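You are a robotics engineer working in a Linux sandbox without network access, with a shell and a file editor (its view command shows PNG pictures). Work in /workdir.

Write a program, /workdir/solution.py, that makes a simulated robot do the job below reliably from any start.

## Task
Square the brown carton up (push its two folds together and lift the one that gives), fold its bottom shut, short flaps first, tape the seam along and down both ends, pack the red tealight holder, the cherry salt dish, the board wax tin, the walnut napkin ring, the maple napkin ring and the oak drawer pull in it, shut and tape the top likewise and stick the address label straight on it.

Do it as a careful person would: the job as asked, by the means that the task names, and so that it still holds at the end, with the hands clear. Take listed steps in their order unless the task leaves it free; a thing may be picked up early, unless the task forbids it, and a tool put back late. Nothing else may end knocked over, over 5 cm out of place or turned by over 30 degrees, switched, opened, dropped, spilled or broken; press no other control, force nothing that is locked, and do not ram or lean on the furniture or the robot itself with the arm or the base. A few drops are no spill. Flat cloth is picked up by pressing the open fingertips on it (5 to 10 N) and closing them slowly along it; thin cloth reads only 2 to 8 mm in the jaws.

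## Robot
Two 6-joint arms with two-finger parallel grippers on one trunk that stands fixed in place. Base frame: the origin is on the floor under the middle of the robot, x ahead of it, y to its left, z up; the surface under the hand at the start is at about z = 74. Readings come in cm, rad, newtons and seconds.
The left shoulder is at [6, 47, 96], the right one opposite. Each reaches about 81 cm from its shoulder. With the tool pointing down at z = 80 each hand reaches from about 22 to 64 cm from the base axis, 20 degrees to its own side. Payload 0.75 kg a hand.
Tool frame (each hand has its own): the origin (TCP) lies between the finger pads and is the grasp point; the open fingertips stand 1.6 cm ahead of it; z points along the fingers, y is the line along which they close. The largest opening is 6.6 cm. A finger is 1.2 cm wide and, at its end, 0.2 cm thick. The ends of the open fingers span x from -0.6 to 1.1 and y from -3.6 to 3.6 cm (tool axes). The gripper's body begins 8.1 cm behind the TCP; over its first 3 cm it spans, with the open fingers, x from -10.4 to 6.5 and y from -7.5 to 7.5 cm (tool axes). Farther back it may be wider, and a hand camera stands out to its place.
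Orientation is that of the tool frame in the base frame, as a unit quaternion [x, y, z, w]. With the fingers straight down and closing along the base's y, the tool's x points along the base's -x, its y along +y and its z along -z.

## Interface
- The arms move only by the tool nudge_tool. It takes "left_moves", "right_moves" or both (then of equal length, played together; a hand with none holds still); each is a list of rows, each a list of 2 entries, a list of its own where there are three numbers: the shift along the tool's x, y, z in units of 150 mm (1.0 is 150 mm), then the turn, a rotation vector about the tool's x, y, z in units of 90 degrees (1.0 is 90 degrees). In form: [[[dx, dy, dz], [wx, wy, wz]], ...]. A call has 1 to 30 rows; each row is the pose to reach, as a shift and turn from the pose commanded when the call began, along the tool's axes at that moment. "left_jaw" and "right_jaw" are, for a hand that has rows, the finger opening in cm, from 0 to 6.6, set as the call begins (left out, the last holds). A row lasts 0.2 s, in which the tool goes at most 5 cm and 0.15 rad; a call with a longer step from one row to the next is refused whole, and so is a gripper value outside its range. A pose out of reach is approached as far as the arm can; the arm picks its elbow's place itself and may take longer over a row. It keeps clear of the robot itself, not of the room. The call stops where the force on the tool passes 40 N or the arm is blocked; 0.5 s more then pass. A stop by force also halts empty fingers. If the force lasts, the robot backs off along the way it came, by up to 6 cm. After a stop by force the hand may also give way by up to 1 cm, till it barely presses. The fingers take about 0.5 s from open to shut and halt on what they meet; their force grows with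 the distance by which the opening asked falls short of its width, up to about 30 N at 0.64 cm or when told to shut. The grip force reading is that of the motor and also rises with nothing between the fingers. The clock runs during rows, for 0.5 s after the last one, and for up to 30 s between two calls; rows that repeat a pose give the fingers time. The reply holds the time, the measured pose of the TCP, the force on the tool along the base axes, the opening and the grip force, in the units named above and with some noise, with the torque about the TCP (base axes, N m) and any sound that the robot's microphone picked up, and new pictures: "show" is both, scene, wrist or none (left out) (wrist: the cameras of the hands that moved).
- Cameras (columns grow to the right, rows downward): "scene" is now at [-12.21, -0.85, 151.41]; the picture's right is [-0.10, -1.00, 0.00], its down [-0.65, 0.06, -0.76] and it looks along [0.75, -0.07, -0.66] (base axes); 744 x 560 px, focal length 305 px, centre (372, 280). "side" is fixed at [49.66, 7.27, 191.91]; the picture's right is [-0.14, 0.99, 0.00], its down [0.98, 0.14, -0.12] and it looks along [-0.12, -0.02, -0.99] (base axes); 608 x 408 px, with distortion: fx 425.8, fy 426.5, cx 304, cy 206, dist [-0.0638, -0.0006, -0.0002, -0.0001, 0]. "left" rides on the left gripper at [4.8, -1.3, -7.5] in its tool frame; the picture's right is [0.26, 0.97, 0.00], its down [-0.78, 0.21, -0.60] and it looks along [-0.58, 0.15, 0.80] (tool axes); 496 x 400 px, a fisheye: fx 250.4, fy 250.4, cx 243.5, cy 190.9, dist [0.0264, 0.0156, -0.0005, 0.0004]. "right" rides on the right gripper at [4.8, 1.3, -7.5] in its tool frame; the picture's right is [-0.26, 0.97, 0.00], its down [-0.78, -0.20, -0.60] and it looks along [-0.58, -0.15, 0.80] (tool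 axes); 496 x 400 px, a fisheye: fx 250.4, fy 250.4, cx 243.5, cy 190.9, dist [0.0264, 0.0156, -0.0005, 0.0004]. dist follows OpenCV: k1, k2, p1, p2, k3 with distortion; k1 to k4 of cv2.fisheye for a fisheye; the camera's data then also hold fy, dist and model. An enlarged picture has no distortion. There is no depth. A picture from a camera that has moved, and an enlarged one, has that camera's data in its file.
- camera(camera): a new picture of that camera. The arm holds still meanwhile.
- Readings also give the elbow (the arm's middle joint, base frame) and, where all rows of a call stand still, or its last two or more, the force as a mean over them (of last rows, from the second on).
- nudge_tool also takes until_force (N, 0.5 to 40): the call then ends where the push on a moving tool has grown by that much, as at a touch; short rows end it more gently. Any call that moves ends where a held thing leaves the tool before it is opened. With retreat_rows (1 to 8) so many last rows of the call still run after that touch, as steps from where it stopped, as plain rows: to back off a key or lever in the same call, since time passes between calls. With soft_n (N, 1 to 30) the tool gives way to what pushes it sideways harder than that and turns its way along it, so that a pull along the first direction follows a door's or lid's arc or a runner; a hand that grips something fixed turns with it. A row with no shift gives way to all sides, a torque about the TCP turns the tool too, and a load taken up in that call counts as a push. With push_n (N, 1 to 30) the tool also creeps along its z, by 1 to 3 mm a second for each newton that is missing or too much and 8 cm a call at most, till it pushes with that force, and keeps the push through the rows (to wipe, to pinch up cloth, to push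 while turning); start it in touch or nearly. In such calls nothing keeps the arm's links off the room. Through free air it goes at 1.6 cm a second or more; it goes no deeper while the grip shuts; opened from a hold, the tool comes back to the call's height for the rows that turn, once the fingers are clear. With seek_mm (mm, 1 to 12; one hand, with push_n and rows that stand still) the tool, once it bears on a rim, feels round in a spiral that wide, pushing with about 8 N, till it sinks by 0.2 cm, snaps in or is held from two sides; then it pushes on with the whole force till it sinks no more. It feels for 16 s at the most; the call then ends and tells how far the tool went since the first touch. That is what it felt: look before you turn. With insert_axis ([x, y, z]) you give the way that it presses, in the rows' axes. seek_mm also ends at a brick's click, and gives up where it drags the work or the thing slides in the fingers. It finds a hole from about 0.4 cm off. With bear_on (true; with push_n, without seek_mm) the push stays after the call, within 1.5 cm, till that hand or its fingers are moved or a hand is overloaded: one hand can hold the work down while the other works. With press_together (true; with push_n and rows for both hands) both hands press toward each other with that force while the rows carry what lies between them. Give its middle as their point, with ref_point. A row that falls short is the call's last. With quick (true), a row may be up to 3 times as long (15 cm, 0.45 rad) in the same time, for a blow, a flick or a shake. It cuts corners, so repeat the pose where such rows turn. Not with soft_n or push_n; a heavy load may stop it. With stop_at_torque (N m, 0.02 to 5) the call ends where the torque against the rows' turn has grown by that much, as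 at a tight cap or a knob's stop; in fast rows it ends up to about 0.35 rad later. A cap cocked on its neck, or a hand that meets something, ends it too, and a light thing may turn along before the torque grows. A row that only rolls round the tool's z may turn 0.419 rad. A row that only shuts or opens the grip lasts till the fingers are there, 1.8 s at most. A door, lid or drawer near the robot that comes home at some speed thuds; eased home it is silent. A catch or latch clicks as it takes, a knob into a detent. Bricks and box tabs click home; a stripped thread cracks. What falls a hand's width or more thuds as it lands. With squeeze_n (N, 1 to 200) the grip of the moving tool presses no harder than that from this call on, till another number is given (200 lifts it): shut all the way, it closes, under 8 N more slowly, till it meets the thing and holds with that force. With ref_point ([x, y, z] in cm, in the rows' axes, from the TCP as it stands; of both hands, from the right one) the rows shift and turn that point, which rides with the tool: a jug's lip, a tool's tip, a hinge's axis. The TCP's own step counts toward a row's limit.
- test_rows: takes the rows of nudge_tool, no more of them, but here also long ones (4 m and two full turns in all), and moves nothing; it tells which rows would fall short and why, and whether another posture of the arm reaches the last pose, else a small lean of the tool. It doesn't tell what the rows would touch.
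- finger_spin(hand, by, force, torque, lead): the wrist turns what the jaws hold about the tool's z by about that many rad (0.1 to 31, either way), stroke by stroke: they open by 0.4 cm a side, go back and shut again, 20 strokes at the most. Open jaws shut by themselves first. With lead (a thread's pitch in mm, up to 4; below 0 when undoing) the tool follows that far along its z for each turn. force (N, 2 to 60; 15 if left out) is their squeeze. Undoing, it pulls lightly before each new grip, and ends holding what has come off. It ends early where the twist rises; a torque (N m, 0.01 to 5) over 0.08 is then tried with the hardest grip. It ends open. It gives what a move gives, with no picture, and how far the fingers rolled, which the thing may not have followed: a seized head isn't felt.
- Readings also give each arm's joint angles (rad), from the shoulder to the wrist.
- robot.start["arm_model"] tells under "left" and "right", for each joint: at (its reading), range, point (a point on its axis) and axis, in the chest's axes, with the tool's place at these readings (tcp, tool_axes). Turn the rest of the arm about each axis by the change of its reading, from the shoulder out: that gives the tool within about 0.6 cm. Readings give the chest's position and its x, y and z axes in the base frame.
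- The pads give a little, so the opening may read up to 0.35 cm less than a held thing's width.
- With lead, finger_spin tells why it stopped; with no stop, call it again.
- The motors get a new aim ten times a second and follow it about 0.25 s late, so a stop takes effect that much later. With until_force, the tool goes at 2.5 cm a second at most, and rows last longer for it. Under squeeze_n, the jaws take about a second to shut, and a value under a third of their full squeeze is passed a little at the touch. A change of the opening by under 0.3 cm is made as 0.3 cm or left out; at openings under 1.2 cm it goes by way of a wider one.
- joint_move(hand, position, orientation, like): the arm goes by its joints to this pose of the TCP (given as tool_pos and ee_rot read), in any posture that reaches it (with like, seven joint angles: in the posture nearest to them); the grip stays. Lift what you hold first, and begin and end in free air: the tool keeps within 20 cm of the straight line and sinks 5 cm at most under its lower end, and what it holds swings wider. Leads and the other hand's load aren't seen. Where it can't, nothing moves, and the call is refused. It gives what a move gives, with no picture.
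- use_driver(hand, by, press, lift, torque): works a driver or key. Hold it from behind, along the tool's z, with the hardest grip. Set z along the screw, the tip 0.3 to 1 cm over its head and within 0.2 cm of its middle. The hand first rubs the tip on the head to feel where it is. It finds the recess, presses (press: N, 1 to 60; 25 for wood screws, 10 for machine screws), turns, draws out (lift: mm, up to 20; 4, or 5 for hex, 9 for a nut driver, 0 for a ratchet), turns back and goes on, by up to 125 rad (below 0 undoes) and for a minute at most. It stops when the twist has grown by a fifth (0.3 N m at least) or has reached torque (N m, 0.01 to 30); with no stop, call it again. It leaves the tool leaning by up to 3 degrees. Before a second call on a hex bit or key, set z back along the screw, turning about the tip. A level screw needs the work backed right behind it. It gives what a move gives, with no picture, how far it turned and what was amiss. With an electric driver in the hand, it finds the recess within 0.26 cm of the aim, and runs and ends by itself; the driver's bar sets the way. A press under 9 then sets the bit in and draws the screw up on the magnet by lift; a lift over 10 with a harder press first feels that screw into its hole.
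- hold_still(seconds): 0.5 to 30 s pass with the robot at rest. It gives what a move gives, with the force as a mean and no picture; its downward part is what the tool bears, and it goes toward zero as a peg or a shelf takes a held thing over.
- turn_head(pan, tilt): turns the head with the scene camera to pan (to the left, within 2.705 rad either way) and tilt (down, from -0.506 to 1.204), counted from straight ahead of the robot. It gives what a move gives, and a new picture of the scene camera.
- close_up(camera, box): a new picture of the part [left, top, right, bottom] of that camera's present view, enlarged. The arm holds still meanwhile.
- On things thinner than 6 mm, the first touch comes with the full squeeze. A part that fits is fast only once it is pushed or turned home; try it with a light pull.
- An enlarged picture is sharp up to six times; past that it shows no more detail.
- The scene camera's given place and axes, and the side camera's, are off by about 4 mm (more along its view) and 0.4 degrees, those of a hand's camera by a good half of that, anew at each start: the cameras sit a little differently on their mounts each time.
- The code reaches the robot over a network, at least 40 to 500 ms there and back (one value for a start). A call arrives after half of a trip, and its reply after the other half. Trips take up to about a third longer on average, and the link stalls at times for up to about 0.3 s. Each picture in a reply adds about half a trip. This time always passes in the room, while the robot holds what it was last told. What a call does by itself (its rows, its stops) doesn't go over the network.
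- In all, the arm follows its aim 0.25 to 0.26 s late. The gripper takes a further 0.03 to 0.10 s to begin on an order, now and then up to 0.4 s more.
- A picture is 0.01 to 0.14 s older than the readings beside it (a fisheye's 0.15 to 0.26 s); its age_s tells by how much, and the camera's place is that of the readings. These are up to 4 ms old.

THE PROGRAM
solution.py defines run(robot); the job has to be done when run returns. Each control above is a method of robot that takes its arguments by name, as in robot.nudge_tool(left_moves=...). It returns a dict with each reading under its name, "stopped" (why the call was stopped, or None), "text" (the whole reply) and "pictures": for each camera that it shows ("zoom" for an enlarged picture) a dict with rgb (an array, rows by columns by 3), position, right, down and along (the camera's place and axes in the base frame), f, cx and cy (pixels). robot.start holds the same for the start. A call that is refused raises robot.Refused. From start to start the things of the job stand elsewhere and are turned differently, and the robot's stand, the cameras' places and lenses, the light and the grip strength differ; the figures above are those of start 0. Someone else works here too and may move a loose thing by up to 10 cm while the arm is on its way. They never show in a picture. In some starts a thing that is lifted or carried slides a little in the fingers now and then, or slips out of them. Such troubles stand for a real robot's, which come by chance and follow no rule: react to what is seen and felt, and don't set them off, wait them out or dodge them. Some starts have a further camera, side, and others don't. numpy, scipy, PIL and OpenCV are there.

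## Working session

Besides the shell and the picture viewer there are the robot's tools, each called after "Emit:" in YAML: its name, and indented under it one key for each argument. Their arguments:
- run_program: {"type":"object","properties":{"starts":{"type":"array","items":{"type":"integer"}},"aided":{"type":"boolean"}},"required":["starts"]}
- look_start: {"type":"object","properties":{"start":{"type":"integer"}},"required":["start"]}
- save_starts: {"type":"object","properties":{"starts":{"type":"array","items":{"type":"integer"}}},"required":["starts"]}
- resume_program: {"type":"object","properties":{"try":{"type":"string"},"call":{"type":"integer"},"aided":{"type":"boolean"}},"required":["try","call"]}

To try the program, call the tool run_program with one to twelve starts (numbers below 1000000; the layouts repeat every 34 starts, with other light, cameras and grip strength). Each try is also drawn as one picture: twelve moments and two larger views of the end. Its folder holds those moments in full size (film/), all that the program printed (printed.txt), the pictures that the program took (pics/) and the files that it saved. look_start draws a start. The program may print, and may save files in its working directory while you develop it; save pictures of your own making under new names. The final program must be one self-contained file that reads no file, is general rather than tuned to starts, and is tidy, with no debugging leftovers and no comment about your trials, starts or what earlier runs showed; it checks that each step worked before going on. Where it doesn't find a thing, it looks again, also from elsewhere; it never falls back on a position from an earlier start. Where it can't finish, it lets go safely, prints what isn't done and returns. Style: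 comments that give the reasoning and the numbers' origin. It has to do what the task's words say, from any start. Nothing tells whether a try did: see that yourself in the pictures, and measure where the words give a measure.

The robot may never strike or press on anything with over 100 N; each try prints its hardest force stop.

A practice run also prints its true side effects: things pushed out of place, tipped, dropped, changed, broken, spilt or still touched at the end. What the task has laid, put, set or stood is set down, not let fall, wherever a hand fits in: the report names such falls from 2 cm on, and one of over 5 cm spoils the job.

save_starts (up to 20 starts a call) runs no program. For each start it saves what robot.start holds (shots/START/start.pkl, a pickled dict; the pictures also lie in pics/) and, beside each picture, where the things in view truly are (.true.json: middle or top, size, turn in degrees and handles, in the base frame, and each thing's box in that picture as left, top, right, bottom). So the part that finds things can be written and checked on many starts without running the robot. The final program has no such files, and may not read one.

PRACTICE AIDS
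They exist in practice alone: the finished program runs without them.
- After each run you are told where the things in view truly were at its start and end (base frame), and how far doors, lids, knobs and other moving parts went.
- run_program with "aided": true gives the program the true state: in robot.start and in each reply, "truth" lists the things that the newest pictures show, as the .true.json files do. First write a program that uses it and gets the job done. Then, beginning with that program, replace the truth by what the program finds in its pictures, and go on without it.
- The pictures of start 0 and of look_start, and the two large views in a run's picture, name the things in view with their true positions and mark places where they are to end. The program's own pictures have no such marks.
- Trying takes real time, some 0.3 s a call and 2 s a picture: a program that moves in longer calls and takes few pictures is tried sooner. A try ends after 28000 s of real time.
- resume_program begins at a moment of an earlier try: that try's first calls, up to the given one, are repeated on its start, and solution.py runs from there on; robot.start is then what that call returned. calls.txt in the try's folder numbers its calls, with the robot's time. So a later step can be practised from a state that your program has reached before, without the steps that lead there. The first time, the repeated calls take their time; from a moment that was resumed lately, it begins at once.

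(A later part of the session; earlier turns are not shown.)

```bash
cd /workdir/dev/p; cat a_core.py
```

```text
"""Makes up a folding carton with two arms: square, shut, tape, pack, shut, tape, label.

Lengths are in cm, forces in N, and angles in degrees unless a name says otherwise. A pose is
(position, rotation matrix) of a TCP in the base frame. A third entry, where there is one, is the
force that the work is expected to put on the tool there.
"""
import itertools

import cv2
import numpy as np
from scipy import ndimage
from scipy.optimize import least_squares
from scipy.spatial.transform import Rotation

X, Y, Z = np.eye(3)
NONE = np.zeros(3)
rad, deg = np.radians, np.degrees
TABLE = 74.0  # height of the work top, from the task's words; the fingertips check it by touch
DECK_FRONT, DECK_TOP = 18.0, 83.0  # the robot's own deck, on which the arms stand


class Trouble(Exception):
    """A step did not come out as it should."""


class Halted(Trouble):
    """The robot cut a move short, or would have had to."""


# ---------------------------------------------------------------------------------------------
# Geometry
# ---------------------------------------------------------------------------------------------

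def vec(*values):
    return np.array(values, float)


def unit(v):
    return np.asarray(v, float) / np.linalg.norm(v)


def spin(rotation_vector):
    return Rotation.from_rotvec(rotation_vector).as_matrix()


def spin_of(R):
    return Rotation.from_matrix(R).as_rotvec()


def turn(axis, angle):
    return spin(unit(axis) * rad(angle))


def heading(angle):
    """The level unit vector at this angle from the base's x."""
    return vec(np.cos(rad(angle)), np.sin(rad(angle)), 0)


def azimuth(v):
    return float(deg(np.arctan2(v[1], v[0])))


def left_of(v):
    return vec(-v[1], v[0], 0)


def wrap(angle, period=360):
    return (angle + period / 2) % period - period / 2


def frame_zx(z, x):
    """Tool axes with the fingers along z and the tool's x as near to x as may be."""
    z = unit(z)
    x = unit(x - z * (x @ z))
    return np.column_stack([x, np.cross(z, x), z])


def frame_zy(z, y):
    return frame_zx(z, np.cross(y, z))


def leaning(*leans):
    """Direction of fingers that point down while the wrist leans by (way, angle) pairs."""
    return -unit(Z + sum(np.tan(rad(angle)) * way for way, angle in leans))


DOWN = frame_zy(-Z, Y)
TIP = vec(0, 0, 1.6)  # the fingertips in the tool frame


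def tip_at(point, R, force=NONE):
    """The pose that puts the fingertips at a point."""
    return point - R @ TIP, R, force


# ---------------------------------------------------------------------------------------------
# The arms
# ---------------------------------------------------------------------------------------------

def about_y(a):
    return np.array([[np.cos(a), 0, np.sin(a)], [0, 1, 0], [-np.sin(a), 0, np.cos(a)]])


def about_z(a):
    return np.array([[np.cos(a), -np.sin(a), 0], [np.sin(a), np.cos(a), 0], [0, 0, 1]])


class Arm:
    """Kinematics of one arm, how it gives under load, and what it was last told.

    Joint angles are in rad, without the third entry of the readings, which never moves. "Read"
    poses are those of the robot's interface, "true" ones have the calibration applied.
    """

    # Links and joint ranges as in robot.start["arm_model"]; the upper arm is cranked by BEND.
    UPPER, FORE, HAND, BEND = 30.59, 30.0, 20.0, 0.1974
    LOW = vec(-3.054, -1.815, 0.035, -3.054, -1.8326, -3.054)
    HIGH = vec(3.054, 1.2217, 3.107, 3.054, 2.199, 3.054)
    # The servos of this arm type: give per N m, dead band of their friction and standing bias.
    # Friction grows by 0.55 of the give that the weight causes. The last joint's give includes
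    # that of the fingers.
    GIVE = rad([0.5, 0.14, 0.14, 1.0, 0.4, 4.0])
    DEAD = rad([0.1, 0.23, 0.2, 0.18, 0.22, 0.17])
    BIAS = rad([0, 0.2, -0.14, 0, 0, -0.1])
    NATURAL = vec(0.8, 0.5, 1.0, 0, 1.5, 0)  # elbow up, wrist not flipped

    def __init__(self, name, side):
        self.name, self.side = name, side
        self.shoulder = vec(6, 47 * side, 96)
        self.calibrate(np.zeros(11))
        self.load = []        # (force, point in the tool frame) of what the hand carries
        self.push_at = TIP    # where the expected force of a pose acts
        self.aim = None       # true pose aimed at, with its expected force
        self.sent = None      # read pose last commanded: the rows of the next call start from it
        self.q = None         # joint angles of the aim
        self.slack = np.zeros(6)  # -1..1: on which side of its dead band each joint stands

    def calibrate(self, errors):
        """Takes six joint zero errors, the base's shift and the base's tilt about x and y."""
        self.errors = errors
        self.zero, self.shift = errors[:6], errors[6:9]
        self.tilt = spin(vec(errors[9], errors[10], 0))

    def chain(self, q):
        """Read TCP, tool axes, elbow, wrist and the joints' axes at these angles."""
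        waist = about_z(-self.side * q[0])
        elbow = self.shoulder + waist @ about_y(q[1] + self.BEND)[:, 2] * self.UPPER
        fore = waist @ about_y(q[1] + q[2])
        wrist = elbow + fore[:, 2] * self.FORE
        rolled = fore @ about_z(-self.side * q[3])
        R = rolled @ about_y(q[4]) @ about_z(-self.side * q[5])
        axes = [-self.side * Z, waist[:, 1], waist[:, 1], -self.side * fore[:, 2], rolled[:, 1],
                -self.side * R[:, 2]]
        return wrist + R[:, 2] * self.HAND, R, elbow, wrist, axes

    def true_pose(self, q):
        p, R = self.chain(q + self.zero)[:2]
        return self.shoulder + self.shift + self.tilt @ (p - self.shoulder), self.tilt @ R

    def postures(self, p, R):
        """The joint angles within range that give a true pose: the wrist flipped or not."""
        R = self.tilt.T @ R
        w = self.tilt.T @ (p - self.shift - self.shoulder) - R[:, 2] * self.HAND
        cosine = (w @ w - self.UPPER ** 2 - self.FORE ** 2) / (2 * self.UPPER * self.FORE)
        if abs(cosine) > 1:
            return []
        bend = np.arccos(cosine)
        lean = np.arctan2(np.hypot(w[0], w[1]), w[2]) - np.arctan2(
            self.FORE * np.sin(bend), self.UPPER + self.FORE * cosine)
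        waist = np.arctan2(w[1], w[0])
        M = (about_z(waist) @ about_y(lean + bend)).T @ R
        found = []
        for s in (1, -1):
            q = vec(-self.side * waist, lean - self.BEND, bend + self.BEND,
                    -self.side * np.arctan2(s * M[1, 2], s * M[0, 2]),
                    s * np.arccos(np.clip(M[2, 2], -1, 1)),
                    -self.side * np.arctan2(s * M[2, 1], -s * M[2, 0]))
            q = wrap(q - self.zero, 2 * np.pi)
            if np.all(q >= self.LOW) and np.all(q <= self.HIGH):
                found.append(q)
        return found

    def posture(self, p, R, like=None):
        like = self.q if like is None else like
        found = self.postures(p, R)
        if not found:
            raise Halted(f"the {self.name} hand can't reach {np.round(p)}")
        return min(found, key=lambda q: np.abs(q - like).sum())

    def ease(self, p, R):
        """Degrees from the nearest joint stop, or from a straight elbow or wrist, in a pose."""
        return max((deg(min(*(q - self.LOW), *(self.HIGH - q), q[2] - self.BEND, q[4] - 0.1))
                    for q in self.postures(p, R)), default=-90)

    def torques(self, q, force=NONE):
        """Joint torques in N m: from the weights (link masses in kg), and from a force."""
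        p, R, elbow, wrist, axes = self.chain(q)
        hubs = [self.shoulder, self.shoulder, elbow, wrist, wrist, wrist]
        links = [(0.8, 0.3 * self.shoulder + 0.7 * elbow, 1), (0.75, (elbow + wrist) / 2, 2),
                 (0.12, wrist + 3 * R[:, 2], 4), (0.75, wrist + R @ vec(-1, 0, 10), 5)]
        weights = [(-9.81 * mass * Z, at, last) for mass, at, last in links]
        weights += [(weight, p + R @ at, 5) for weight, at in self.load]

        def total(forces):
            F, at, last = (np.array(column) for column in zip(*forces))
            moments = np.cross(at[None] - np.array(hubs)[:, None], F[None])
            borne = last[None] >= np.arange(6)[:, None]
            return np.einsum('jki,ji,jk->j', moments, np.array(axes), borne) / 100

        return total(weights), total([(force, p + R @ self.push_at, 5)])

    def command_for(self, q, force=NONE):
        """The angles to ask for, so that the soft joints come to rest at q."""
        weight, push = self.torques(q, force)
        friction = self.DEAD + 0.55 * np.abs(weight) * self.GIVE
        return q - (weight + push) * self.GIVE - self.BIAS + self.slack * friction


class Body:
    """The robot, moved in true coordinates and with the give of its joints allowed for."""

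    ROW_SHIFT, ROW_TURN, ROWS = 4.9, 0.148, 30  # just inside the limits of nudge_tool

    def __init__(self, robot):
        self.robot = robot
        self.reading = robot.start
        self.left, self.right = Arm('left', 1), Arm('right', -1)
        self.arms = (self.left, self.right)
        self.heard = []
        for arm in self.arms:
            arm.q = self.angles(arm)
            arm.aim = self.pose(arm) + (NONE,)
            arm.sent = arm.chain(arm.q)[:2]

    def call(self, control, **arguments):
        try:
            reply = getattr(self.robot, control)(**arguments)
        except self.robot.Refused as refusal:
            raise Halted(f'{control} was refused: {refusal}') from refusal
        if 'left_tool_pos' in reply:
            self.reading = reply
        for line in reply['text'].splitlines():
            if line.startswith('heard'):
                self.heard += [word.strip() for word in line[6:].split(',')]
        return reply

    def angles(self, arm):
        return np.delete(np.array(self.reading[arm.name + '_joint angles'], float), 2)

    def joints(self, arm):
        """The angles, and what the finer reading of the position adds to them."""
        q = self.angles(arm)
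        return q, np.array(self.reading[arm.name + '_tool_pos']) - arm.chain(q)[0]

    def pose(self, arm):
        """True pose now."""
        q, fine = self.joints(arm)
        p, R = arm.true_pose(q)
        return p + fine, R

    def tip(self, arm):
        p, R = self.pose(arm)
        return p + R @ TIP

    def lag(self, arm):
        """How far the hand stands from its aim: what it touches shows in this."""
        return self.pose(arm)[0] - arm.aim[0]

    def opening(self, arm):
        return self.reading[arm.name + '_gripper_width']

    def wait(self, seconds):
        self.call('hold_still', seconds=seconds)

    def swing(self, arm, pose, like=None):
        """A move by the joints. Its goal is absolute, so it also resets the bookkeeping."""
        now = self.angles(arm)
        q = arm.posture(*pose[:2], like=now if like is None else like)
        arm.slack = 0.7 * np.clip((q - now) / rad(2), -1, 1)
        asked = arm.command_for(q)
        p, R = arm.chain(asked)[:2]
        reply = self.call('joint_move', hand=arm.name, position=p.tolist(),
                          orientation=Rotation.from_matrix(R).as_quat().tolist(),
                          like=np.insert(asked, 2, 0).tolist())
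        arm.q, arm.aim, arm.sent = q, (pose[0], pose[1], NONE), (p, R)
        if reply['stopped']:
            self.halt(reply['stopped'])

    def arc(self, arm, pose, start=None):
        """Poses on the way to one, evenly spaced in the joints: no wrist flip can lie between."""
        start = arm.q if start is None else start
        found = arm.postures(*pose[:2])
        if not found:
            raise Halted(f"the {arm.name} hand can't reach {np.round(pose[0])}")
        q = min(found, key=lambda a: np.abs(a - start).sum() + 9 * (a[4] * start[4] < 0))
        count = int(np.abs(q - start).max() / 0.11) + 1
        return [arm.true_pose(start + (q - start) * i / count) for i in range(1, count + 1)]

    def move(self, left=None, right=None, step=4.0, twist=0.12, hold=0, **options):
        """Takes one hand or both through poses, at most step cm and twist rad to a row."""
        ways = {arm: [way] if isinstance(way, tuple) else list(way)
                for arm, way in zip(self.arms, (left, right)) if way is not None}
        rows = self.plan(ways, step, twist)
        rows += rows[-1:] * hold
        for first in range(0, len(rows), self.ROWS):
            batch = rows[first:first + self.ROWS]
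            for arm in ways:
                p0, R0 = arm.sent
                options[arm.name + '_moves'] = [
                    [(R0.T @ (p - p0) / 15).tolist(), (spin_of(R0.T @ R) / (np.pi / 2)).tolist()]
                    for p, R in (row[arm][0] for row in batch)]
            reply = self.call('nudge_tool', **options)
            for arm in ways:
                arm.sent, arm.aim, arm.q, arm.slack = batch[-1][arm]
            if reply['stopped']:
                self.halt(reply['stopped'])
            if 'out of reach' in reply['text']:
                self.halt('a hand fell short of its way')

    def plan(self, ways, step, twist):
        """Rows as {arm: (read pose to ask for, aim, its angles, slack)}."""
        def between(a, b, share):
            pose = (a[0] + (b[0] - a[0]) * share, a[1] @ spin(spin_of(a[1].T @ b[1]) * share))
            return pose + tuple(f + (g - f) * share for f, g in zip(a[2:], b[2:]))

        def parts(pairs, shift, angle):
            need = [1e-6]
            for a, b in pairs:
                need += [np.linalg.norm(b[0] - a[0]) / shift,
                         np.linalg.norm(spin_of(a[1].T @ b[1])) / angle]
                # The softest way to push gives 1 cm for about 4 N.
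                need += [np.linalg.norm(g - f) / 4 / shift for f, g in zip(a[2:], b[2:])]
            return int(np.ceil(max(need) - 1e-7))

        last = {arm: (arm.sent, arm.aim, arm.q, arm.slack) for arm in ways}
        before = {arm: arm.slack for arm in ways}
        rows = []
        try:
            for index in range(max(map(len, ways.values()))):
                legs = {}
                for arm, way in ways.items():
                    goal = way[min(index, len(way) - 1)]
                    legs[arm] = (last[arm][1], (tuple(goal) + (NONE,))[:3])
                count = parts(legs.values(), step, twist)
                for i in range(1, count + 1):
                    new = {}
                    for arm, (a, b) in legs.items():
                        aim, was = between(a, b, i / count), last[arm][2]
                        q = arm.posture(*aim[:2], like=was)
                        if np.abs(q - was).max() > 0.9:
                            raise Halted(f'the {arm.name} wrist would flip near {np.round(aim[0])}')
                        # A joint crosses its dead band once it has turned back by about 0.1 deg.
                        arm.slack = np.clip(arm.slack + (q - was) / rad(0.08), -1, 1)
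                        new[arm] = (arm.chain(arm.command_for(q, aim[2]))[:2], aim, q, arm.slack)
                    fine = parts([(last[arm][0], new[arm][0]) for arm in ways],
                                 self.ROW_SHIFT, self.ROW_TURN)
                    rows += [{arm: (between(last[arm][0], new[arm][0], j / fine),) + new[arm][1:]
                              for arm in ways} for j in range(1, fine + 1)]
                    last = new
        finally:
            for arm in ways:
                arm.slack = before[arm]
        return rows

    def shift(self, arm, by, **options):
        self.move(**{arm.name: (arm.aim[0] + by, arm.aim[1])}, **options)

    def go(self, arm, way, **options):
        self.move(**{arm.name: way}, **options)

    def jaws(self, arm, width, rows=4, **options):
        self.move(**{arm.name: arm.aim, arm.name + '_jaw': width}, hold=rows - 1, **options)

    def halt(self, reason):
        """After a stop the robot's aims are no longer ours: start afresh from where it stands."""
        for arm in self.arms:
            arm.q = self.angles(arm)
            arm.aim = self.pose(arm) + (NONE,)
            arm.sent = arm.chain(arm.q)[:2]
        raise Halted(reason)
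```

```bash
cd /workdir/dev/p; cat e_square.py; cat dev.py x2.py mk
```

```text
# ---------------------------------------------------------------------------------------------
# The job
# ---------------------------------------------------------------------------------------------

CORNER = vec(-0.16, 0, 1.6)  # the inner corner of the shut fingertips, in the tool frame


def chisel(point, way, tilt, force=NONE):
    """Shut fingers that lean back from a push along a way, their inner corner at a point."""
    R = frame_zx(leaning((-way, tilt)), -way)
    return point - R @ CORNER, R, force


def corner_height(tilt):
    """How high that corner is when the 1 cm wide tip rests on the table."""
    return np.sin(rad(tilt))


class Job:
    # The flat carton's left fold lies on the table, and its right one 0.55 cm over it. It opens
    # only if it is pushed close to the creases, so each hand leans till its corner is at that height.
    TILTS = 27, 45

    def __init__(self, robot):
        self.body = Body(robot)
        self.left, self.right = self.body.arms
        self.bench = Bench(self.body)
        self.carton = None

    def see_carton(self, shape=(), reach=2.0, least=0.4):
        """Finds the carton again, farther afield if need be, and fits the named state entries."""
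        for reach, turns in ((reach, (-4, 0, 4)), (12, range(-45, 46, 5))):
            edges = self.bench.edges(self.carton.panels(), reach + 1)
            carton = self.carton.located(edges, (reach, reach), turns)
            if shape:
                carton = carton.refined(edges, [0, 1, 2, *shape], [0.4, 0.4, 1] + [4] * len(shape))
            if carton.fit > least:
                self.carton = carton
                return edges
        raise Trouble("the carton isn't where or how it should be")

    def find_flat_carton(self):
        edges = self.bench.edges(block((22, -36, TABLE), (66, 36, TABLE)))
        self.carton = Carton([44, 0, 0] + FLAT).located(edges, (16, 22), range(-180, 180, 3))
        self.see_carton()

    # ----- squaring up -----

    def fold_poses(self, carton, along, gaps, lifts=(0, 0), forces=(NONE, NONE)):
        """Both hands at the flat carton's folds, some way along them, out from them and up."""
        left, _, right, _ = carton.creases() + along * carton.n
        return [chisel(vec(*fold[:2], TABLE + corner_height(tilt) + lift) - gap * way, way, tilt, force)
                for fold, way, tilt, gap, lift, force
                in zip((left, right), (carton.e, -carton.e), self.TILTS, gaps, lifts, forces)]

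    def squeezing_place(self):
        """The nearest place for the flat carton, and along its folds, where both hands fit."""
        bench, here = self.bench, self.carton.state[:3]
        model = Carton([0, 0, 0] + FLAT)
        outline = rectangle(-19, 19, -13.2, 13.2, 0.5).mean(axis=1)[::2]
        options = []
        for along in (0, -3):
            poses = self.fold_poses(model, along, (1, 1))
            hands = np.concatenate([p + hand_points(0) @ R.T for p, R, _ in poses]) - TABLE * Z
            hands = hands[hands[:, 2] < 10]
            tips = np.array([(x, along, 0) for x in (-20, 20)])
            places = [here] + list(itertools.product(
                np.arange(32.5, 50, 1.5), here[1] + np.arange(-12, 13), range(-114, -65, 6)))
            for yaw in set(place[2] for place in places):
                group = np.array([place for place in places if place[2] == yaw])
                shifts = (group * vec(1, 1, 0))[:, None]
                room = np.min([bench.room(placed(hands, 0, 0, yaw) + shifts, without=[bench.board]),
                               bench.room(placed(outline, 0, 0, yaw) + shifts) + 1,
                               (placed(tips, 0, 0, yaw) + shifts)[..., 0].min(axis=1) - bench.front - 1,
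                               bench.board.distance(placed(tips, 0, 0, yaw) + shifts).min(axis=1) - 1],
                              axis=0)
                effort = np.hypot(*(group - here)[:, :2].T) + 0.2 * abs(wrap(yaw - here[2]))
                merit = np.minimum(room, 2.2) - 0.03 * effort - 0.01 * abs(wrap(yaw + 90))
                merit += 1.0 * (effort == 0) * (room > 1.2) * (abs(wrap(yaw + 90)) < 35)
                options += [(m - 0.01 * abs(along), r, tuple(g), along) for m, r, g in zip(merit, room, group)]
        options.sort(reverse=True)
        tight = min(bench.room(placed(outline, *here)), 0.3) - 0.5
        for _, room, place, along in options[:400]:
            change = np.r_[place[:2] - here[:2], wrap(place[2] - here[2])]
            poses = self.fold_poses(Carton([*place] + FLAT), along, (1, 1))
            if (all(arm.ease(*pose[:2]) > 8 for arm, pose in zip(self.body.arms, poses)) and
                    all(bench.room(placed(outline, *(here + change * i / 8))) > tight for i in range(1, 8))):
                return change, along, room
        raise Trouble('there is no room for the hands beside the carton')

    def drag(self, change):
        """Slides the flat carton under the open fingertips, which grip card better than wood does."""
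        body, carton = self.body, self.carton
        spot = carton.centre - 5 * carton.e - 3 * carton.n
        spot[2] = TABLE + 1.15
        arm = min(body.arms, key=lambda arm: np.linalg.norm(spot - arm.shoulder))
        inward = unit((spot - arm.shoulder) * vec(1, 1, 0))
        R = frame_zx(leaning((-inward, 8)), -inward)

        def pressing(share, force):
            T = turn(Z, change[2] * share)
            return tip_at(carton.centre + T @ (spot - carton.centre) + share * change * vec(1, 1, 0),
                          T @ R, force)

        body.go(arm, body.arc(arm, tip_at(spot + 10 * Z, R)), **{arm.name + '_jaw': 6.6})
        rubbing = -3 * change * vec(1, 1, 0) / max(np.hypot(*change[:2]), 2)
        body.go(arm, [tip_at(spot + Z, R), pressing(0, 8 * Z)], step=1.5, hold=1)
        log_press(self)
        body.go(arm, [pressing(i / 4, 8 * Z + rubbing) for i in range(5)] + [pressing(1, 8 * Z)],
                step=1, twist=0.06, hold=1)
        p, R, _ = arm.aim
        body.go(arm, [(p + Z, R), (p + 12 * Z, R)], step=2)
        self.bench.retire(arm)

    def make_room(self):
        for _ in range(4):
            change, along, room = self.squeezing_place()
            log('place', self.carton.state[:3], change, along, f'room {room:.1f}')
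            if not change.any():
                break
            self.drag(change)
            self.carton = self.carton.changed([0, 1, 2], self.carton.state[:3] + change)
            self.see_carton()
            st('dragged', '', 'lw')
        return along

    def hands(self, poses, **options):
        """Moves both hands through a list of (left pose, right pose)."""
        self.body.move(*map(list, zip(*poses)), **options)

    def reach(self, poses, **options):
        """Takes both hands to poses through free air."""
        self.body.move(*(self.body.arc(arm, pose) for arm, pose in zip(self.body.arms, poses)),
                       step=4.8, twist=0.14, **options)

    def feel_table(self, along):
        """Sets both tips down beside the folds; the touch ties the calibration to the table."""
        body = self.body
        self.hands([self.fold_poses(self.carton, along, (1, 1), (lift, lift)) for lift in (1.5, -1.1)],
                   step=1.5, hold=1)
        for arm in body.arms:
            if not 0.3 < body.lag(arm)[2] < 2.0:
                raise Trouble(f"the {arm.name} hand didn't meet the table where it should")
            self.bench.touches.append((arm, *body.joints(arm)))
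        log('touch', [round(lowest(*body.pose(arm)) - TABLE, 2) for arm in body.arms])
        self.bench.adjust()
        log('after', [round(lowest(*body.pose(arm)) - TABLE, 2) for arm in body.arms])

    def corners(self):
        return [p + R @ CORNER for p, R in map(self.body.pose, self.body.arms)]

    def squeeze(self, along):
        """Pushes the folds together and lifts the right one. Tells whether the carton gave."""
        carton = self.carton
        u = carton.e

        def pushing(force, lift):
            line_of_push = unit(38 * u + lift * Z)
            return self.fold_poses(carton, along, (0, 0), (0, lift),
                                   (-force * line_of_push + 3 * Z, force * line_of_push + 2 * Z * (lift == 0)))

        self.hands([self.fold_poses(carton, along, (gap, gap), (0.4, 0.4)) for gap in (1, 0.5)]
                   + [self.fold_poses(carton, along, (0.3, 0.3), forces=(2 * Z, 2 * Z))], step=1)
        log_fold(self, 'near')
        for force, lift in ((8, 0), (12, 0), (12, 1.2), (16, 1.5), (20, 2), (23, 2), (26, 2.5)):
            self.hands([pushing(force, lift)], step=0.7, hold=1)
            log_fold(self, f'F{force} {lift}')
            left, right = self.corners()
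            if np.linalg.norm(right - left) < LENGTH + WIDTH - 0.9:
                return True
        return False

    def open_up(self, goal, along):
        """Takes the right fold round the crease next to it, past square to the card's stop.

        The creases spring back by 45 degrees, so 135 leaves 90. Meanwhile both hands slide the
        carton to a goal (x, y, yaw) with room for the left hand, which has to lean away.
        """
        left, right = self.corners()
        span = np.linalg.norm(right - left)
        first = deg(np.arccos(np.clip((span ** 2 - LENGTH ** 2 - WIDTH ** 2) / (2 * LENGTH * WIDTH), -1, 1)))
        first = min(first, 40)
        yaw = azimuth(right - left)
        end = vec(*goal[:2], 0) + along * left_of(heading(goal[2])) - LENGTH / 2 * heading(goal[2])

        def at(angle):
            share = np.interp(angle, [max(first, 25), 70], [0, 1])
            u = heading(yaw + share * wrap(goal[2] - yaw))
            A = vec(*(left + share * (end - left))[:2], TABLE + CARD)
            wall = u * np.cos(rad(angle)) + Z * np.sin(rad(angle))
            C = A + LENGTH * u + WIDTH * wall
            diagonal = np.interp(angle, [10, 25, 50, 90, 105], [14, 11, 8, 6, 0]) * unit(C - A)
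            down = np.interp(angle, [75, 88, 100, 135], [0, 12, 12, 8]) * Z
            tilt = np.interp(angle, [45, 80], [self.TILTS[0], 52])
            rise = max(corner_height(tilt) + np.interp(angle, [first, first + 8], [0, 0.3]) - CARD,
                       np.interp(angle, [50, 75], [0, 2.5]))
            return (chisel(A + rise * (Z + u / np.tan(rad(max(angle, 50)))) * (angle > 50) + rise * Z * (angle <= 50),
                           u, tilt, -(diagonal @ u) * u),
                    chisel(C, -u, np.interp(angle, [30, 70, 90], [self.TILTS[1], 22, 15]), diagonal + down))

        for last in (50, 70, 80, 90):
            self.hands([at(angle) for angle in np.linspace(first if last == 50 else before, last, 4)[1:]], step=1)
            before = last
            log_fold(self, f'arc {last}')
        p, R, _ = self.left.aim
        u = heading(goal[2])
        self.body.go(self.left, [(p - 3 * u + 2 * Z, R), (p - 12 * u + 14 * Z, R)], step=2)
        self.bench.retire(self.left)
        log_fold(self, 'left away')
        for angles in ((95, 100, 105, 110), (115, 120, 125, 130), (135, 140)):
            self.body.go(self.right, [at(angle)[1] for angle in angles], step=1)
            log_fold(self, f'arc {angles[-1]}')
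        self.body.wait(12)
        self.body.go(self.right, [(p + 1.5 * Z, R) for p, R, _ in (at(a)[1] for a in range(135, 85, -10))], step=1)
        self.body.shift(self.right, 4 * u + 6 * Z, step=1.5)
        log_fold(self, 'free')
        self.bench.retire(self.right)
        self.carton = Carton([*goal, 90] + [0] * 8)

    def square_up(self):
        along = self.make_room()
        self.reach(self.fold_poses(self.carton, along, (1, 1), (9, 9)), left_jaw=0, right_jaw=0)
        self.feel_table(along)
        self.see_carton()
        if not self.squeeze(along):
            raise Trouble("the carton didn't open")
        carton = self.carton
        self.open_up((37.5, min(carton.centre[1] - 2, 7), -90), along)
        self.see_carton(shape=[3], reach=4)


# ================================ development only ================================
import pickle, glob, time, os
from PIL import Image
np.set_printoptions(precision=2, suppress=True, linewidth=200)
def log(*a):
    with open('log.txt', 'a') as f: print(*a, file=f)
class Dev:
    n = 0; seen = {}; truth = {}; body = None
_call = Body.call
def call(self, control, **k):
    Dev.body = self
    r = _call(self, control, **k); Dev.n += 1
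    if r.get('truth'): Dev.truth = {t['name']: t for t in r['truth']}; Dev.seen.update(Dev.truth)
    if r.get('stopped'): log(f'  [{Dev.n}] stopped:', r['stopped'][:160])
    for l in r['text'].splitlines():
        if 'out of reach' in l: log(f'  [{Dev.n}]', l[:200])
    if r.get('pictures'):
        with open('pics.pkl', 'ab') as f:
            pickle.dump(dict(n=Dev.n, reading={k: v for k, v in self.reading.items() if k not in ('pictures', 'text', 'truth', 'arm_model')}, truth=dict(Dev.seen), now=list(Dev.truth)), f)
    return r
Body.call = call
def st(tag='', hands='lr', tr=None):
    b = Dev.body; f = lambda v: ','.join(f'{x:.1f}' for x in v); o = f'[{Dev.n}] {tag}'
    for arm in b.arms:
        if arm.name[0] in hands: o += f' | {arm.name[0]} tip={f(b.tip(arm))} e={f(b.lag(arm))} F={",".join("%.0f" % x for x in b.reading[arm.name + "_force"])} w={b.opening(arm)}'
    log(o + (' | ' + trs(tr) if tr else ''))
def trs(keys='all'):
    o = []
    for n, t in Dev.truth.items():
        if n == 'brown carton': o.insert(0, f'C {t["centre"]} yaw {t["yaw"]:.0f} tilt {t["tilt"]}')
        elif 'now' in t: o.append(''.join(w[0] for w in n[13:].replace(" flap", "").replace("bottom", "B").replace("top", "T").split()) + f'={t["now"]:.0f}')
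    return ' '.join(sorted(x for x in o if keys == 'all' or x[0] == 'C' or x[:2] in keys.split()))
def log_fold(job, tag):
    l, r = job.corners(); b = job.body
    log(f'  [{Dev.n}] {tag}: h {l[2]-74:.2f},{r[2]-74:.2f} span {np.linalg.norm(r-l):.2f} lag', b.lag(job.left).round(1), b.lag(job.right).round(1), 'F', *[f'{np.linalg.norm(b.reading[h+"_force"][:2]):.0f}' for h in ('left', 'right')], trs('lw')[2:])
def log_press(job): st('pressed', '', 'lw')
def start_no(robot):
    import json
    p = np.array(robot.start['left_tool_pos'] + robot.start['right_tool_pos']); f = robot.start['pictures']['scene']['f']
    c = [t for t in robot.start['truth'] if t['name'] == 'address label']
    best = []
    for n in range(34):
        d = json.load(open(glob.glob(f'/workdir/shots/{n}/pics/*scene.json')[0])); best.append((np.abs(np.subtract(d['position'], robot.start['pictures']['scene']['position'])).sum() + abs(d['f'] - f), n))
    return min(best)[1]
def save(job, tag):
    rb = job.body.robot; rd = job.body.reading; job.body.robot = None; job.body.reading = {k: v for k, v in rd.items() if k not in ('pictures', 'arm_model')}
    def flat(o, memo={}): return o
    import copyreg, io
    class P(pickle.Pickler):
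        def reducer_override(s, o):
            if type(o).__name__ in CLASSES and not isinstance(o, type): return (eval, (f"__import__('types').SimpleNamespace(cls_='{type(o).__name__}')",), o.__dict__)
            return NotImplemented
    with open(f'ck_{tag}.pkl', 'wb') as f: P(f).dump((job, Dev.n, Dev.seen))
    job.body.robot = rb; job.body.reading = rd; log(f'== {tag} at call {Dev.n}')
CLASSES = ('Job', 'Body', 'Arm', 'Bench', 'Carton', 'Thing', 'FingerShot', 'View')
def revive(o, memo):
    if id(o) in memo: return memo[id(o)]
    if hasattr(o, 'cls_'):
        n = memo[id(o)] = object.__new__(globals()[o.cls_]); n.__dict__.update({k: revive(v, memo) for k, v in o.__dict__.items() if k != 'cls_'}); return n
    if type(o) in (list, tuple): return type(o)(revive(v, memo) for v in o)
    if type(o) is dict: return {k: revive(v, memo) for k, v in o.items()}
    return o
def restore(robot, run, tag):
    raw, Dev.n, Dev.seen = pickle.load(open(glob.glob(f'/workdir/runs/{run}/ck_{tag}.pkl')[0], 'rb'))
    job = revive(raw, {}); fresh = Job.__new__(Job)
    job.body.robot = robot; Dev.body = job.body
    return job
def run(robot):
    job=Job(robot); Dev.body=job.body; n=start_no(robot)
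    Job.TILTS=[(27,45),(23,45),(31,38),(23,52)][n%4]; log('start',n,Job.TILTS)
    try:
        job.bench.retire(); job.bench.face_table(); job.bench.calibrate(); job.bench.survey(); job.find_flat_carton()
        log('front',job.bench.front,'card',job.bench.back); save(job,'seen')
        job.square_up(); log('seen',job.carton.state[:4],f'{job.carton.fit:.2f}',trs('lw')); save(job,'square')
    except Trouble as t: log('TROUBLE',t); st('x',tr='lw')
#!/bin/bash
cd /workdir/dev/p; cat "$@" > /workdir/solution.py; date
```

```bash
cd /workdir/dev/p; cat b_sight.py d_bench.py
```

```text
# ---------------------------------------------------------------------------------------------
# Pictures
# ---------------------------------------------------------------------------------------------

class View:
    """A picture without distortion, and the camera that took it."""

    def __init__(self, picture, mount=np.zeros(6)):
        self.rgb = np.asarray(picture['rgb'], np.float32)
        self.size = vec(*self.rgb.shape[1::-1])
        self.f, self.centre = picture['f'], vec(picture['cx'], picture['cy'])
        self.given = vec(*picture['position']), np.array(
            [picture['right'], picture['down'], picture['along']], float)
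        self.tinted = None
        self.remount(mount)

    def remount(self, mount):
        """Corrects the camera by a shift and a rotation vector in its own axes."""
        position, axes = self.given
        self.position, self.axes = position + mount[:3] @ axes, spin(mount[3:]).T @ axes

    def project(self, points):
        local = (np.asarray(points, float) - self.position) @ self.axes.T
        return self.centre + self.f * local[..., :2] / local[..., 2:]

    def rays(self, pixels):
        flat = (np.asarray(pixels, float) - self.centre) / self.f
        return flat @ self.axes[:2] + self.axes[2]

    def onto(self, pixels, z):
        """Where these pixels lie if they show something at that height."""
        rays = self.rays(pixels)
        return self.position + rays * (z - self.position[2]) / rays[..., 2:]

    def scale(self, point):
        """Pixels to the cm at a point."""
        return self.f / ((point - self.position) @ self.axes[2])

    def tints(self):
        """Each pixel's tint (see Thing). Most of a picture of the work top is wood or card."""
        if self.tinted is None:
            tone = np.log(blurred(self.rgb, 1.0) + 10)
            tone = np.dstack([tone[..., 0] - tone[..., 1], tone[..., 2] - tone[..., 1], tone[..., 1]])
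            wooden = (tone[..., 0] > 0.03) & (tone[..., 0] < 0.3) & (tone[..., 1] < -0.12)
            self.tinted = tone - np.median(tone[wooden] if wooden.any() else tone[0], axis=0)
        return self.tinted

    def shows(self, pixels, margin=2):
        return np.all((pixels >= margin) & (pixels <= self.size - 1 - margin), axis=-1)


def sample(image, pixels):
    """The image's values at any array of (column, row)."""
    pixels = np.asarray(pixels, np.float32)
    flat = pixels.reshape(-1, 2)
    padded = np.resize(flat, (len(flat) // 512 + 1, 512, 2))  # remap wants a modest 2-D map
    values = cv2.remap(image, padded, None, cv2.INTER_LINEAR, borderMode=cv2.BORDER_REPLICATE)
    return values.reshape(-1, *image.shape[2:])[:len(flat)].reshape(
        pixels.shape[:-1] + image.shape[2:])


def blurred(image, sigma):
    return cv2.GaussianBlur(image, (0, 0), sigma)


def peaks(strength, steps):
    """For each row: the step of its highest value, refined by a parabola, and that value."""
    rows = np.arange(len(strength))
    best = np.argmax(strength[:, 1:-1], axis=1) + 1
    a, b, c = (strength[rows, best + i] for i in (-1, 0, 1))
    share = np.clip((a - c) / np.minimum(2 * (a - 2 * b + c), -1e-9), -0.5, 0.5)
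    return steps[best] + share * (steps[1] - steps[0]), np.where((b >= a) & (b >= c), b, 0)


# ---------------------------------------------------------------------------------------------
# Calibration: the open fingertips, seen by the scene camera, tie the arms and the camera together
# ---------------------------------------------------------------------------------------------

# The last 3 cm of the open finger on the tool's +y side, as measured in enlarged pictures: four
# corners at the tip, then four farther back. The other finger is its mirror image.
FINGER = np.array([[x, y, z] for z, xs, ys in ((1.6, (-0.16, 0.84), (3.3, 3.44)),
                                               (-1.4, (-1.26, 1.45), (3.61, 4.78)))
                   for x in xs for y in ys])


def finger_outline(view, pose, corners):
    """Points on a finger's outline as weights of its corners, and the outward normals there."""
    pixels = view.project(pose[0] + corners @ pose[1].T)
    hull = cv2.convexHull(pixels.astype(np.float32), returnPoints=False).ravel()
    weights, normals = [], []
    for a, b in zip(hull, np.roll(hull, -1)):
        along = pixels[b] - pixels[a]
        length = np.linalg.norm(along)
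        if min(a, b) < 4 and length > 1:  # between two rear corners the finger goes on
            count = int(length / 6) + 1
            for share in (np.arange(count) + 0.5) / count:
                weights.append(np.eye(8)[a] * (1 - share) + np.eye(8)[b] * share)
                normals.append(vec(along[1], -along[0]) / length)
    return np.array(weights), np.array(normals)


class FingerShot:
    """One picture of an open hand, with the joint angles at which it was taken."""

    def __init__(self, view, arm, q, fine):
        self.view, self.arm, self.q, self.fine = view, arm, q, fine
        # The fingers are nearly black. In the logarithm their edges look alike in any light.
        self.bright = blurred(view.rgb.max(axis=2), 0.8)
        self.tone = np.log(self.bright + 15)
        self.marks = None  # outline points in the tool frame, their normals, where they were seen

    def pose(self):
        p, R = self.arm.true_pose(self.q)
        return p + self.fine, R

    def outlines(self):
        p, R = self.pose()
        for corners in (FINGER, FINGER * vec(1, -1, 1)):
            weights, normals = finger_outline(self.view, (p, R), corners)
            points = weights @ corners
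            yield points, normals, self.view.project(p + points @ R.T)

    def search(self, reach):
        """Slides each finger's outline over the picture, up to reach cm, to its best fit."""
        tone = blurred(self.tone, 2.5)
        slope = np.dstack(np.gradient(tone)[::-1])
        span = np.arange(-1, 1, 2 / 70) * reach * self.view.scale(self.pose()[0])
        shifts = np.stack(np.meshgrid(span, span), -1).reshape(-1, 1, 2)
        marks = []
        for points, normals, pixels in self.outlines():
            rise = np.einsum('sij,ij->si', sample(slope, pixels + shifts), normals)
            fit = np.clip(rise / 0.07, -1, 1).mean(axis=1)
            if fit.max() > 0.55:
                marks.append((points, normals, pixels + shifts[np.argmax(fit)]))
        self.marks = [np.concatenate(column) for column in zip(*marks)]

    def snap(self, reach):
        """Looks for the step from dark to light within reach pixels of each outline point."""
        points, normals, pixels = (np.concatenate(column) for column in zip(*self.outlines()))
        steps = np.arange(-reach - 1, reach + 1.1, 0.5)
        across = pixels[:, None] + steps[:, None] * normals[:, None]
        offset, _ = peaks(np.gradient(sample(self.bright, across), axis=1), steps)
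        seen = pixels + offset[:, None] * normals
        inside, outside = (sample(self.tone, seen + k * normals) for k in (-2.5, 2.5))
        good = (outside - inside > 0.35) & (np.abs(offset) < reach) & self.view.shows(seen, 4)
        self.marks = [points[good], normals[good], seen[good]]

    def forget_picture(self):
        self.view.rgb = self.bright = self.tone = None

    def misses(self):
        """How far each mark lies off the outline, in pixels."""
        if not self.marks:
            return np.zeros(0)
        points, normals, seen = self.marks
        p, R = self.pose()
        return np.sum((self.view.project(p + points @ R.T) - seen) * normals, axis=1)


# ---------------------------------------------------------------------------------------------
# The bench: what stands where, and how the arms and the camera really sit
# ---------------------------------------------------------------------------------------------

def hand_points(opening):
    """Points on the outside of a gripper, in its tool frame."""
    points = [(x, side * (opening / 2 + y), z) for side in (1, -1)
              for z, xs, y in ((1.6, (-0.2, 0.9), 0.15), (-1.4, (-1.3, 1.5), 1.5),
                               (-3.2, (-2.1, 2.1), 2.4), (-5, (-2.9, 2.9), 2.8)) for x in xs]
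    for xs, ys, zs in (((-3, 3), np.linspace(-7.6, 7.6, 7), (-7.5, -10)),       # the fingers' rail
                       ((4.3, 6.3), (-2.3, 0, 2.3), (-7.3, -9.5)),              # the hand camera
                       ((-6, -9, -11.5), (-2.3, 2.3), (-8.3, -12.5)),           # a block opposite it
                       ((-3.5, 0, 3.5), (-3.5, 0, 3.5), (-14, -17, -20))):      # the wrist
        points += itertools.product(xs, ys, zs)
    return np.array(points, float)


def park(arm):
    """Where a hand waits, out of the camera's view of the table."""
    return vec(25, 44 * arm.side, 104), DOWN


class Bench:
    """Knows the table's things and keeps the calibration."""

    # Fingertip x, y (toward the hand's own side) and z, the wrist's lean along x and along that y,
    # and the hand's yaw. Chosen so that the camera sees both tips and each joint's error shows.
    SHOWS = [(24, 37, 88, 15, -20, 20), (33, 29, 87, 25, 25, 0), (42, 38, 87, 30, 25, 0),
             (45, 38, 87, -15, 15, 60), (30, 23, 87, -5, 35, 20), (24, 28, 102, -10, 20, 40),
             (25, 23, 102, 15, 5, 60), (29, 9, 96, 25, 25, 20), (45, 4, 88, -5, 0, 0),
             (27, 1, 88, 15, 35, 10), (29, -14, 88, 15, 30, 10), (27, -10, 102, 15, 30, -10)]
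    # How large the errors are expected to be, after the robot's description: see Arm.calibrate
    # and View.remount for their order.
    ARM_ERRORS = np.r_[rad([1, 0.7, 0.7, 3, 3, 3]), 0.8, 0.8, 0.4, rad([0.3, 0.3])]
    ERRORS = np.r_[ARM_ERRORS, ARM_ERRORS, 0.4, 0.4, 0.6, rad([0.4, 0.4, 0.4])]

    def __init__(self, body):
        self.body = body
        self.errors = np.zeros(28)  # in units of ERRORS
        self.shots, self.touches = [], []
        self.whole = None
        self.goods, self.board, self.gun, self.label = (
            make_goods(), make_board(), make_gun(), make_label())
        self.front = self.back = None  # x of the table's front edge and of the standing card

    # ----- looking -----

    def face_table(self):
        self.whole = self.body.call('turn_head', pan=0, tilt=0.8)['pictures']['scene']

    def view(self, points, margin=0):
        """A close-up that shows the points with a margin in cm."""
        points = np.reshape(points, (-1, 3))
        mount = (self.errors * self.ERRORS)[22:]
        whole = View(self.whole, mount)
        pixels = whole.project(points)
        low, high = pixels.min(axis=0), pixels.max(axis=0)
        spare = 2 * margin * whole.scale(points.mean(axis=0))
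        size = whole.size * np.clip(np.max((high - low + spare) / whole.size), 1 / 6, 0.99)
        corner = np.clip((low + high - size) / 2, 0, whole.size - 1 - size)
        box = [int(v) for v in np.r_[corner, corner + size]]
        return View(self.body.call('close_up', camera='scene', box=box)['pictures']['zoom'], mount)

    def edges(self, points, margin=0):
        return Edges(self.view(points, margin))

    def retire(self, *arms):
        ways = {arm.name: self.body.arc(arm, park(arm)) for arm in arms or self.body.arms}
        self.body.move(**ways, step=4.8, twist=0.14)

    def spot(self, thing, reach=3.0):
        """Finds a thing near where it was, else as far off as someone may have moved it."""
        near = vec(*thing.place[:2])
        corners = thing.at(thing.marks.reshape(-1, 3) if thing.solid is None else np.concatenate(
            [thing.solid, thing.marks.reshape(-1, 3)]))
        for reach in (reach, 12.0):
            place, merit = thing.find(self.edges(corners, reach), near, (reach, reach))
            if merit > 0.4:
                thing.place = place
                return
        raise Trouble(f"the {thing.name} can't be seen")

    def survey(self):
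        """Finds everything on the table; the hands are out of the way."""
        edges = self.edges([(21, 0, TABLE), (78, 0, TABLE), (45, -66, TABLE), (45, 60, TABLE)])
        self.front, self.back = self.table_front(edges), self.card_front(edges.view)
        for thing, near, reach in ((self.board, (50, 30), (22, 28)), (self.gun, (48, -25), (20, 25)),
                                   (self.label, (52, -45), (22, 22))):
            thing.place = thing.find(edges, vec(*near), reach)[0]
            self.spot(thing)
        edges = self.edges(self.board.at(self.board.spots), 6)
        for ware in self.goods:
            ware.place, merit = ware.find(edges, self.board.place[:2], (16, 16))
            if merit < 0.5:
                self.spot(ware)

    @staticmethod
    def table_front(edges):
        """The farthest long edge across the view; the deck hides the table nearer than x = 22."""
        shifts = np.arange(22, 34, 0.25)[:, None] * X
        scores = np.max([edges.sweep(line(vec(-lean, -40, TABLE), vec(lean, 40, TABLE)), shifts, 1)
                         for lean in np.arange(-2, 2.1, 0.25)], axis=0)
        return np.max(shifts[scores > 0.7, 0], initial=22.0)

    @staticmethod
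    def card_front(view):
        """The nearest wide patch of white behind the carton: the foot of the instruction card."""
        xs, ys = np.arange(50, 76.0), np.arange(-30, 21.0)
        tints = sample(view.tints(), view.project(np.stack(np.meshgrid(xs, ys, TABLE), -1)[:, :, 0]))
        white = np.linalg.norm(tints[..., :2] - (-0.17, 0.26), axis=-1) < 0.12
        return np.min(xs[ndimage.binary_opening(white, np.ones((9, 2))).any(axis=0)], initial=76.0)

    def room(self, points, without=()):
        """The least distance from points (last but one axis) to what is not to be touched."""
        things = [self.board, self.gun, self.label] + self.goods
        gaps = [thing.distance(points) for thing in things if thing not in without]
        gaps.append(np.maximum(points[..., 0] - DECK_FRONT, points[..., 2] - DECK_TOP))
        gaps.append(self.back - points[..., 0] + 99 * (points[..., 1] > 25))
        return np.min(gaps, axis=(0, -1))

    # ----- calibrating -----

    def calibrate(self):
        """Shows the camera each open hand in twelve poses and fits the errors to what it saw."""
        body = self.body
        for arm in body.arms:
            for x, y, z, ahead, aside, yaw in self.SHOWS:
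                R = frame_zy(leaning((X, ahead), (arm.side * Y, aside)), heading(90 + arm.side * yaw))
                pose = tip_at(vec(x, arm.side * y, z), R)
                body.go(arm, body.arc(arm, pose), step=4.8, twist=0.14, hold=1,
                        **{arm.name + '_jaw': 6.6})
                view = self.view(pose[0], 8)
                self.shots.append(FingerShot(view, arm, *body.joints(arm)))
            self.retire(arm)
        for shot in self.shots:
            shot.search(2.8)  # the tips lie up to 2.5 cm from where they are read
        for noise in (15, 5):
            self.adjust(noise)
        for reach, noise in ((12, 3), (6, 1.5), (3, 1)):
            for shot in self.shots:
                shot.snap(reach)
            self.adjust(noise)
        for arm in body.arms:
            misses = np.concatenate([shot.misses() for shot in self.shots if shot.arm is arm])
            if np.sum(np.abs(misses) < 1) < 200:  # of some 800 outline points
                raise Trouble(f'the {arm.name} fingers could not be made out')
        for shot in self.shots:
            shot.forget_picture()

    def adjust(self, noise=1.0):
        """Least squares over the finger outlines, the touches of the table and the priors."""
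        def apply(errors):
            errors = errors * self.ERRORS
            self.body.left.calibrate(errors[:11])
            self.body.right.calibrate(errors[11:22])
            for shot in self.shots:
                shot.view.remount(errors[22:])

        def residuals(errors):
            apply(errors)
            misses = np.concatenate([shot.misses() for shot in self.shots]) / noise
            # Stray marks count little, and about nine neighbouring marks make one measurement.
            misses = np.sign(misses) * np.sqrt(2 * np.log1p(misses ** 2 / 2)) / 3
            heights = [lowest(*arm.true_pose(q)) + fine[2] - TABLE for arm, q, fine in self.touches]
            return np.r_[misses, np.divide(heights, 0.06), errors]

        self.errors = least_squares(residuals, self.errors, max_nfev=25, ftol=1e-4).x
        apply(self.errors)
        for arm in self.body.arms:
            arm.aim = arm.true_pose(arm.q) + arm.aim[2:]


def lowest(p, R):
    """Height of the shut fingertips' lowest corner."""
    return (p + block((-0.16, -0.14, 1.6), (0.84, 0.14, 1.6)) @ R.T)[:, 2].min()
```

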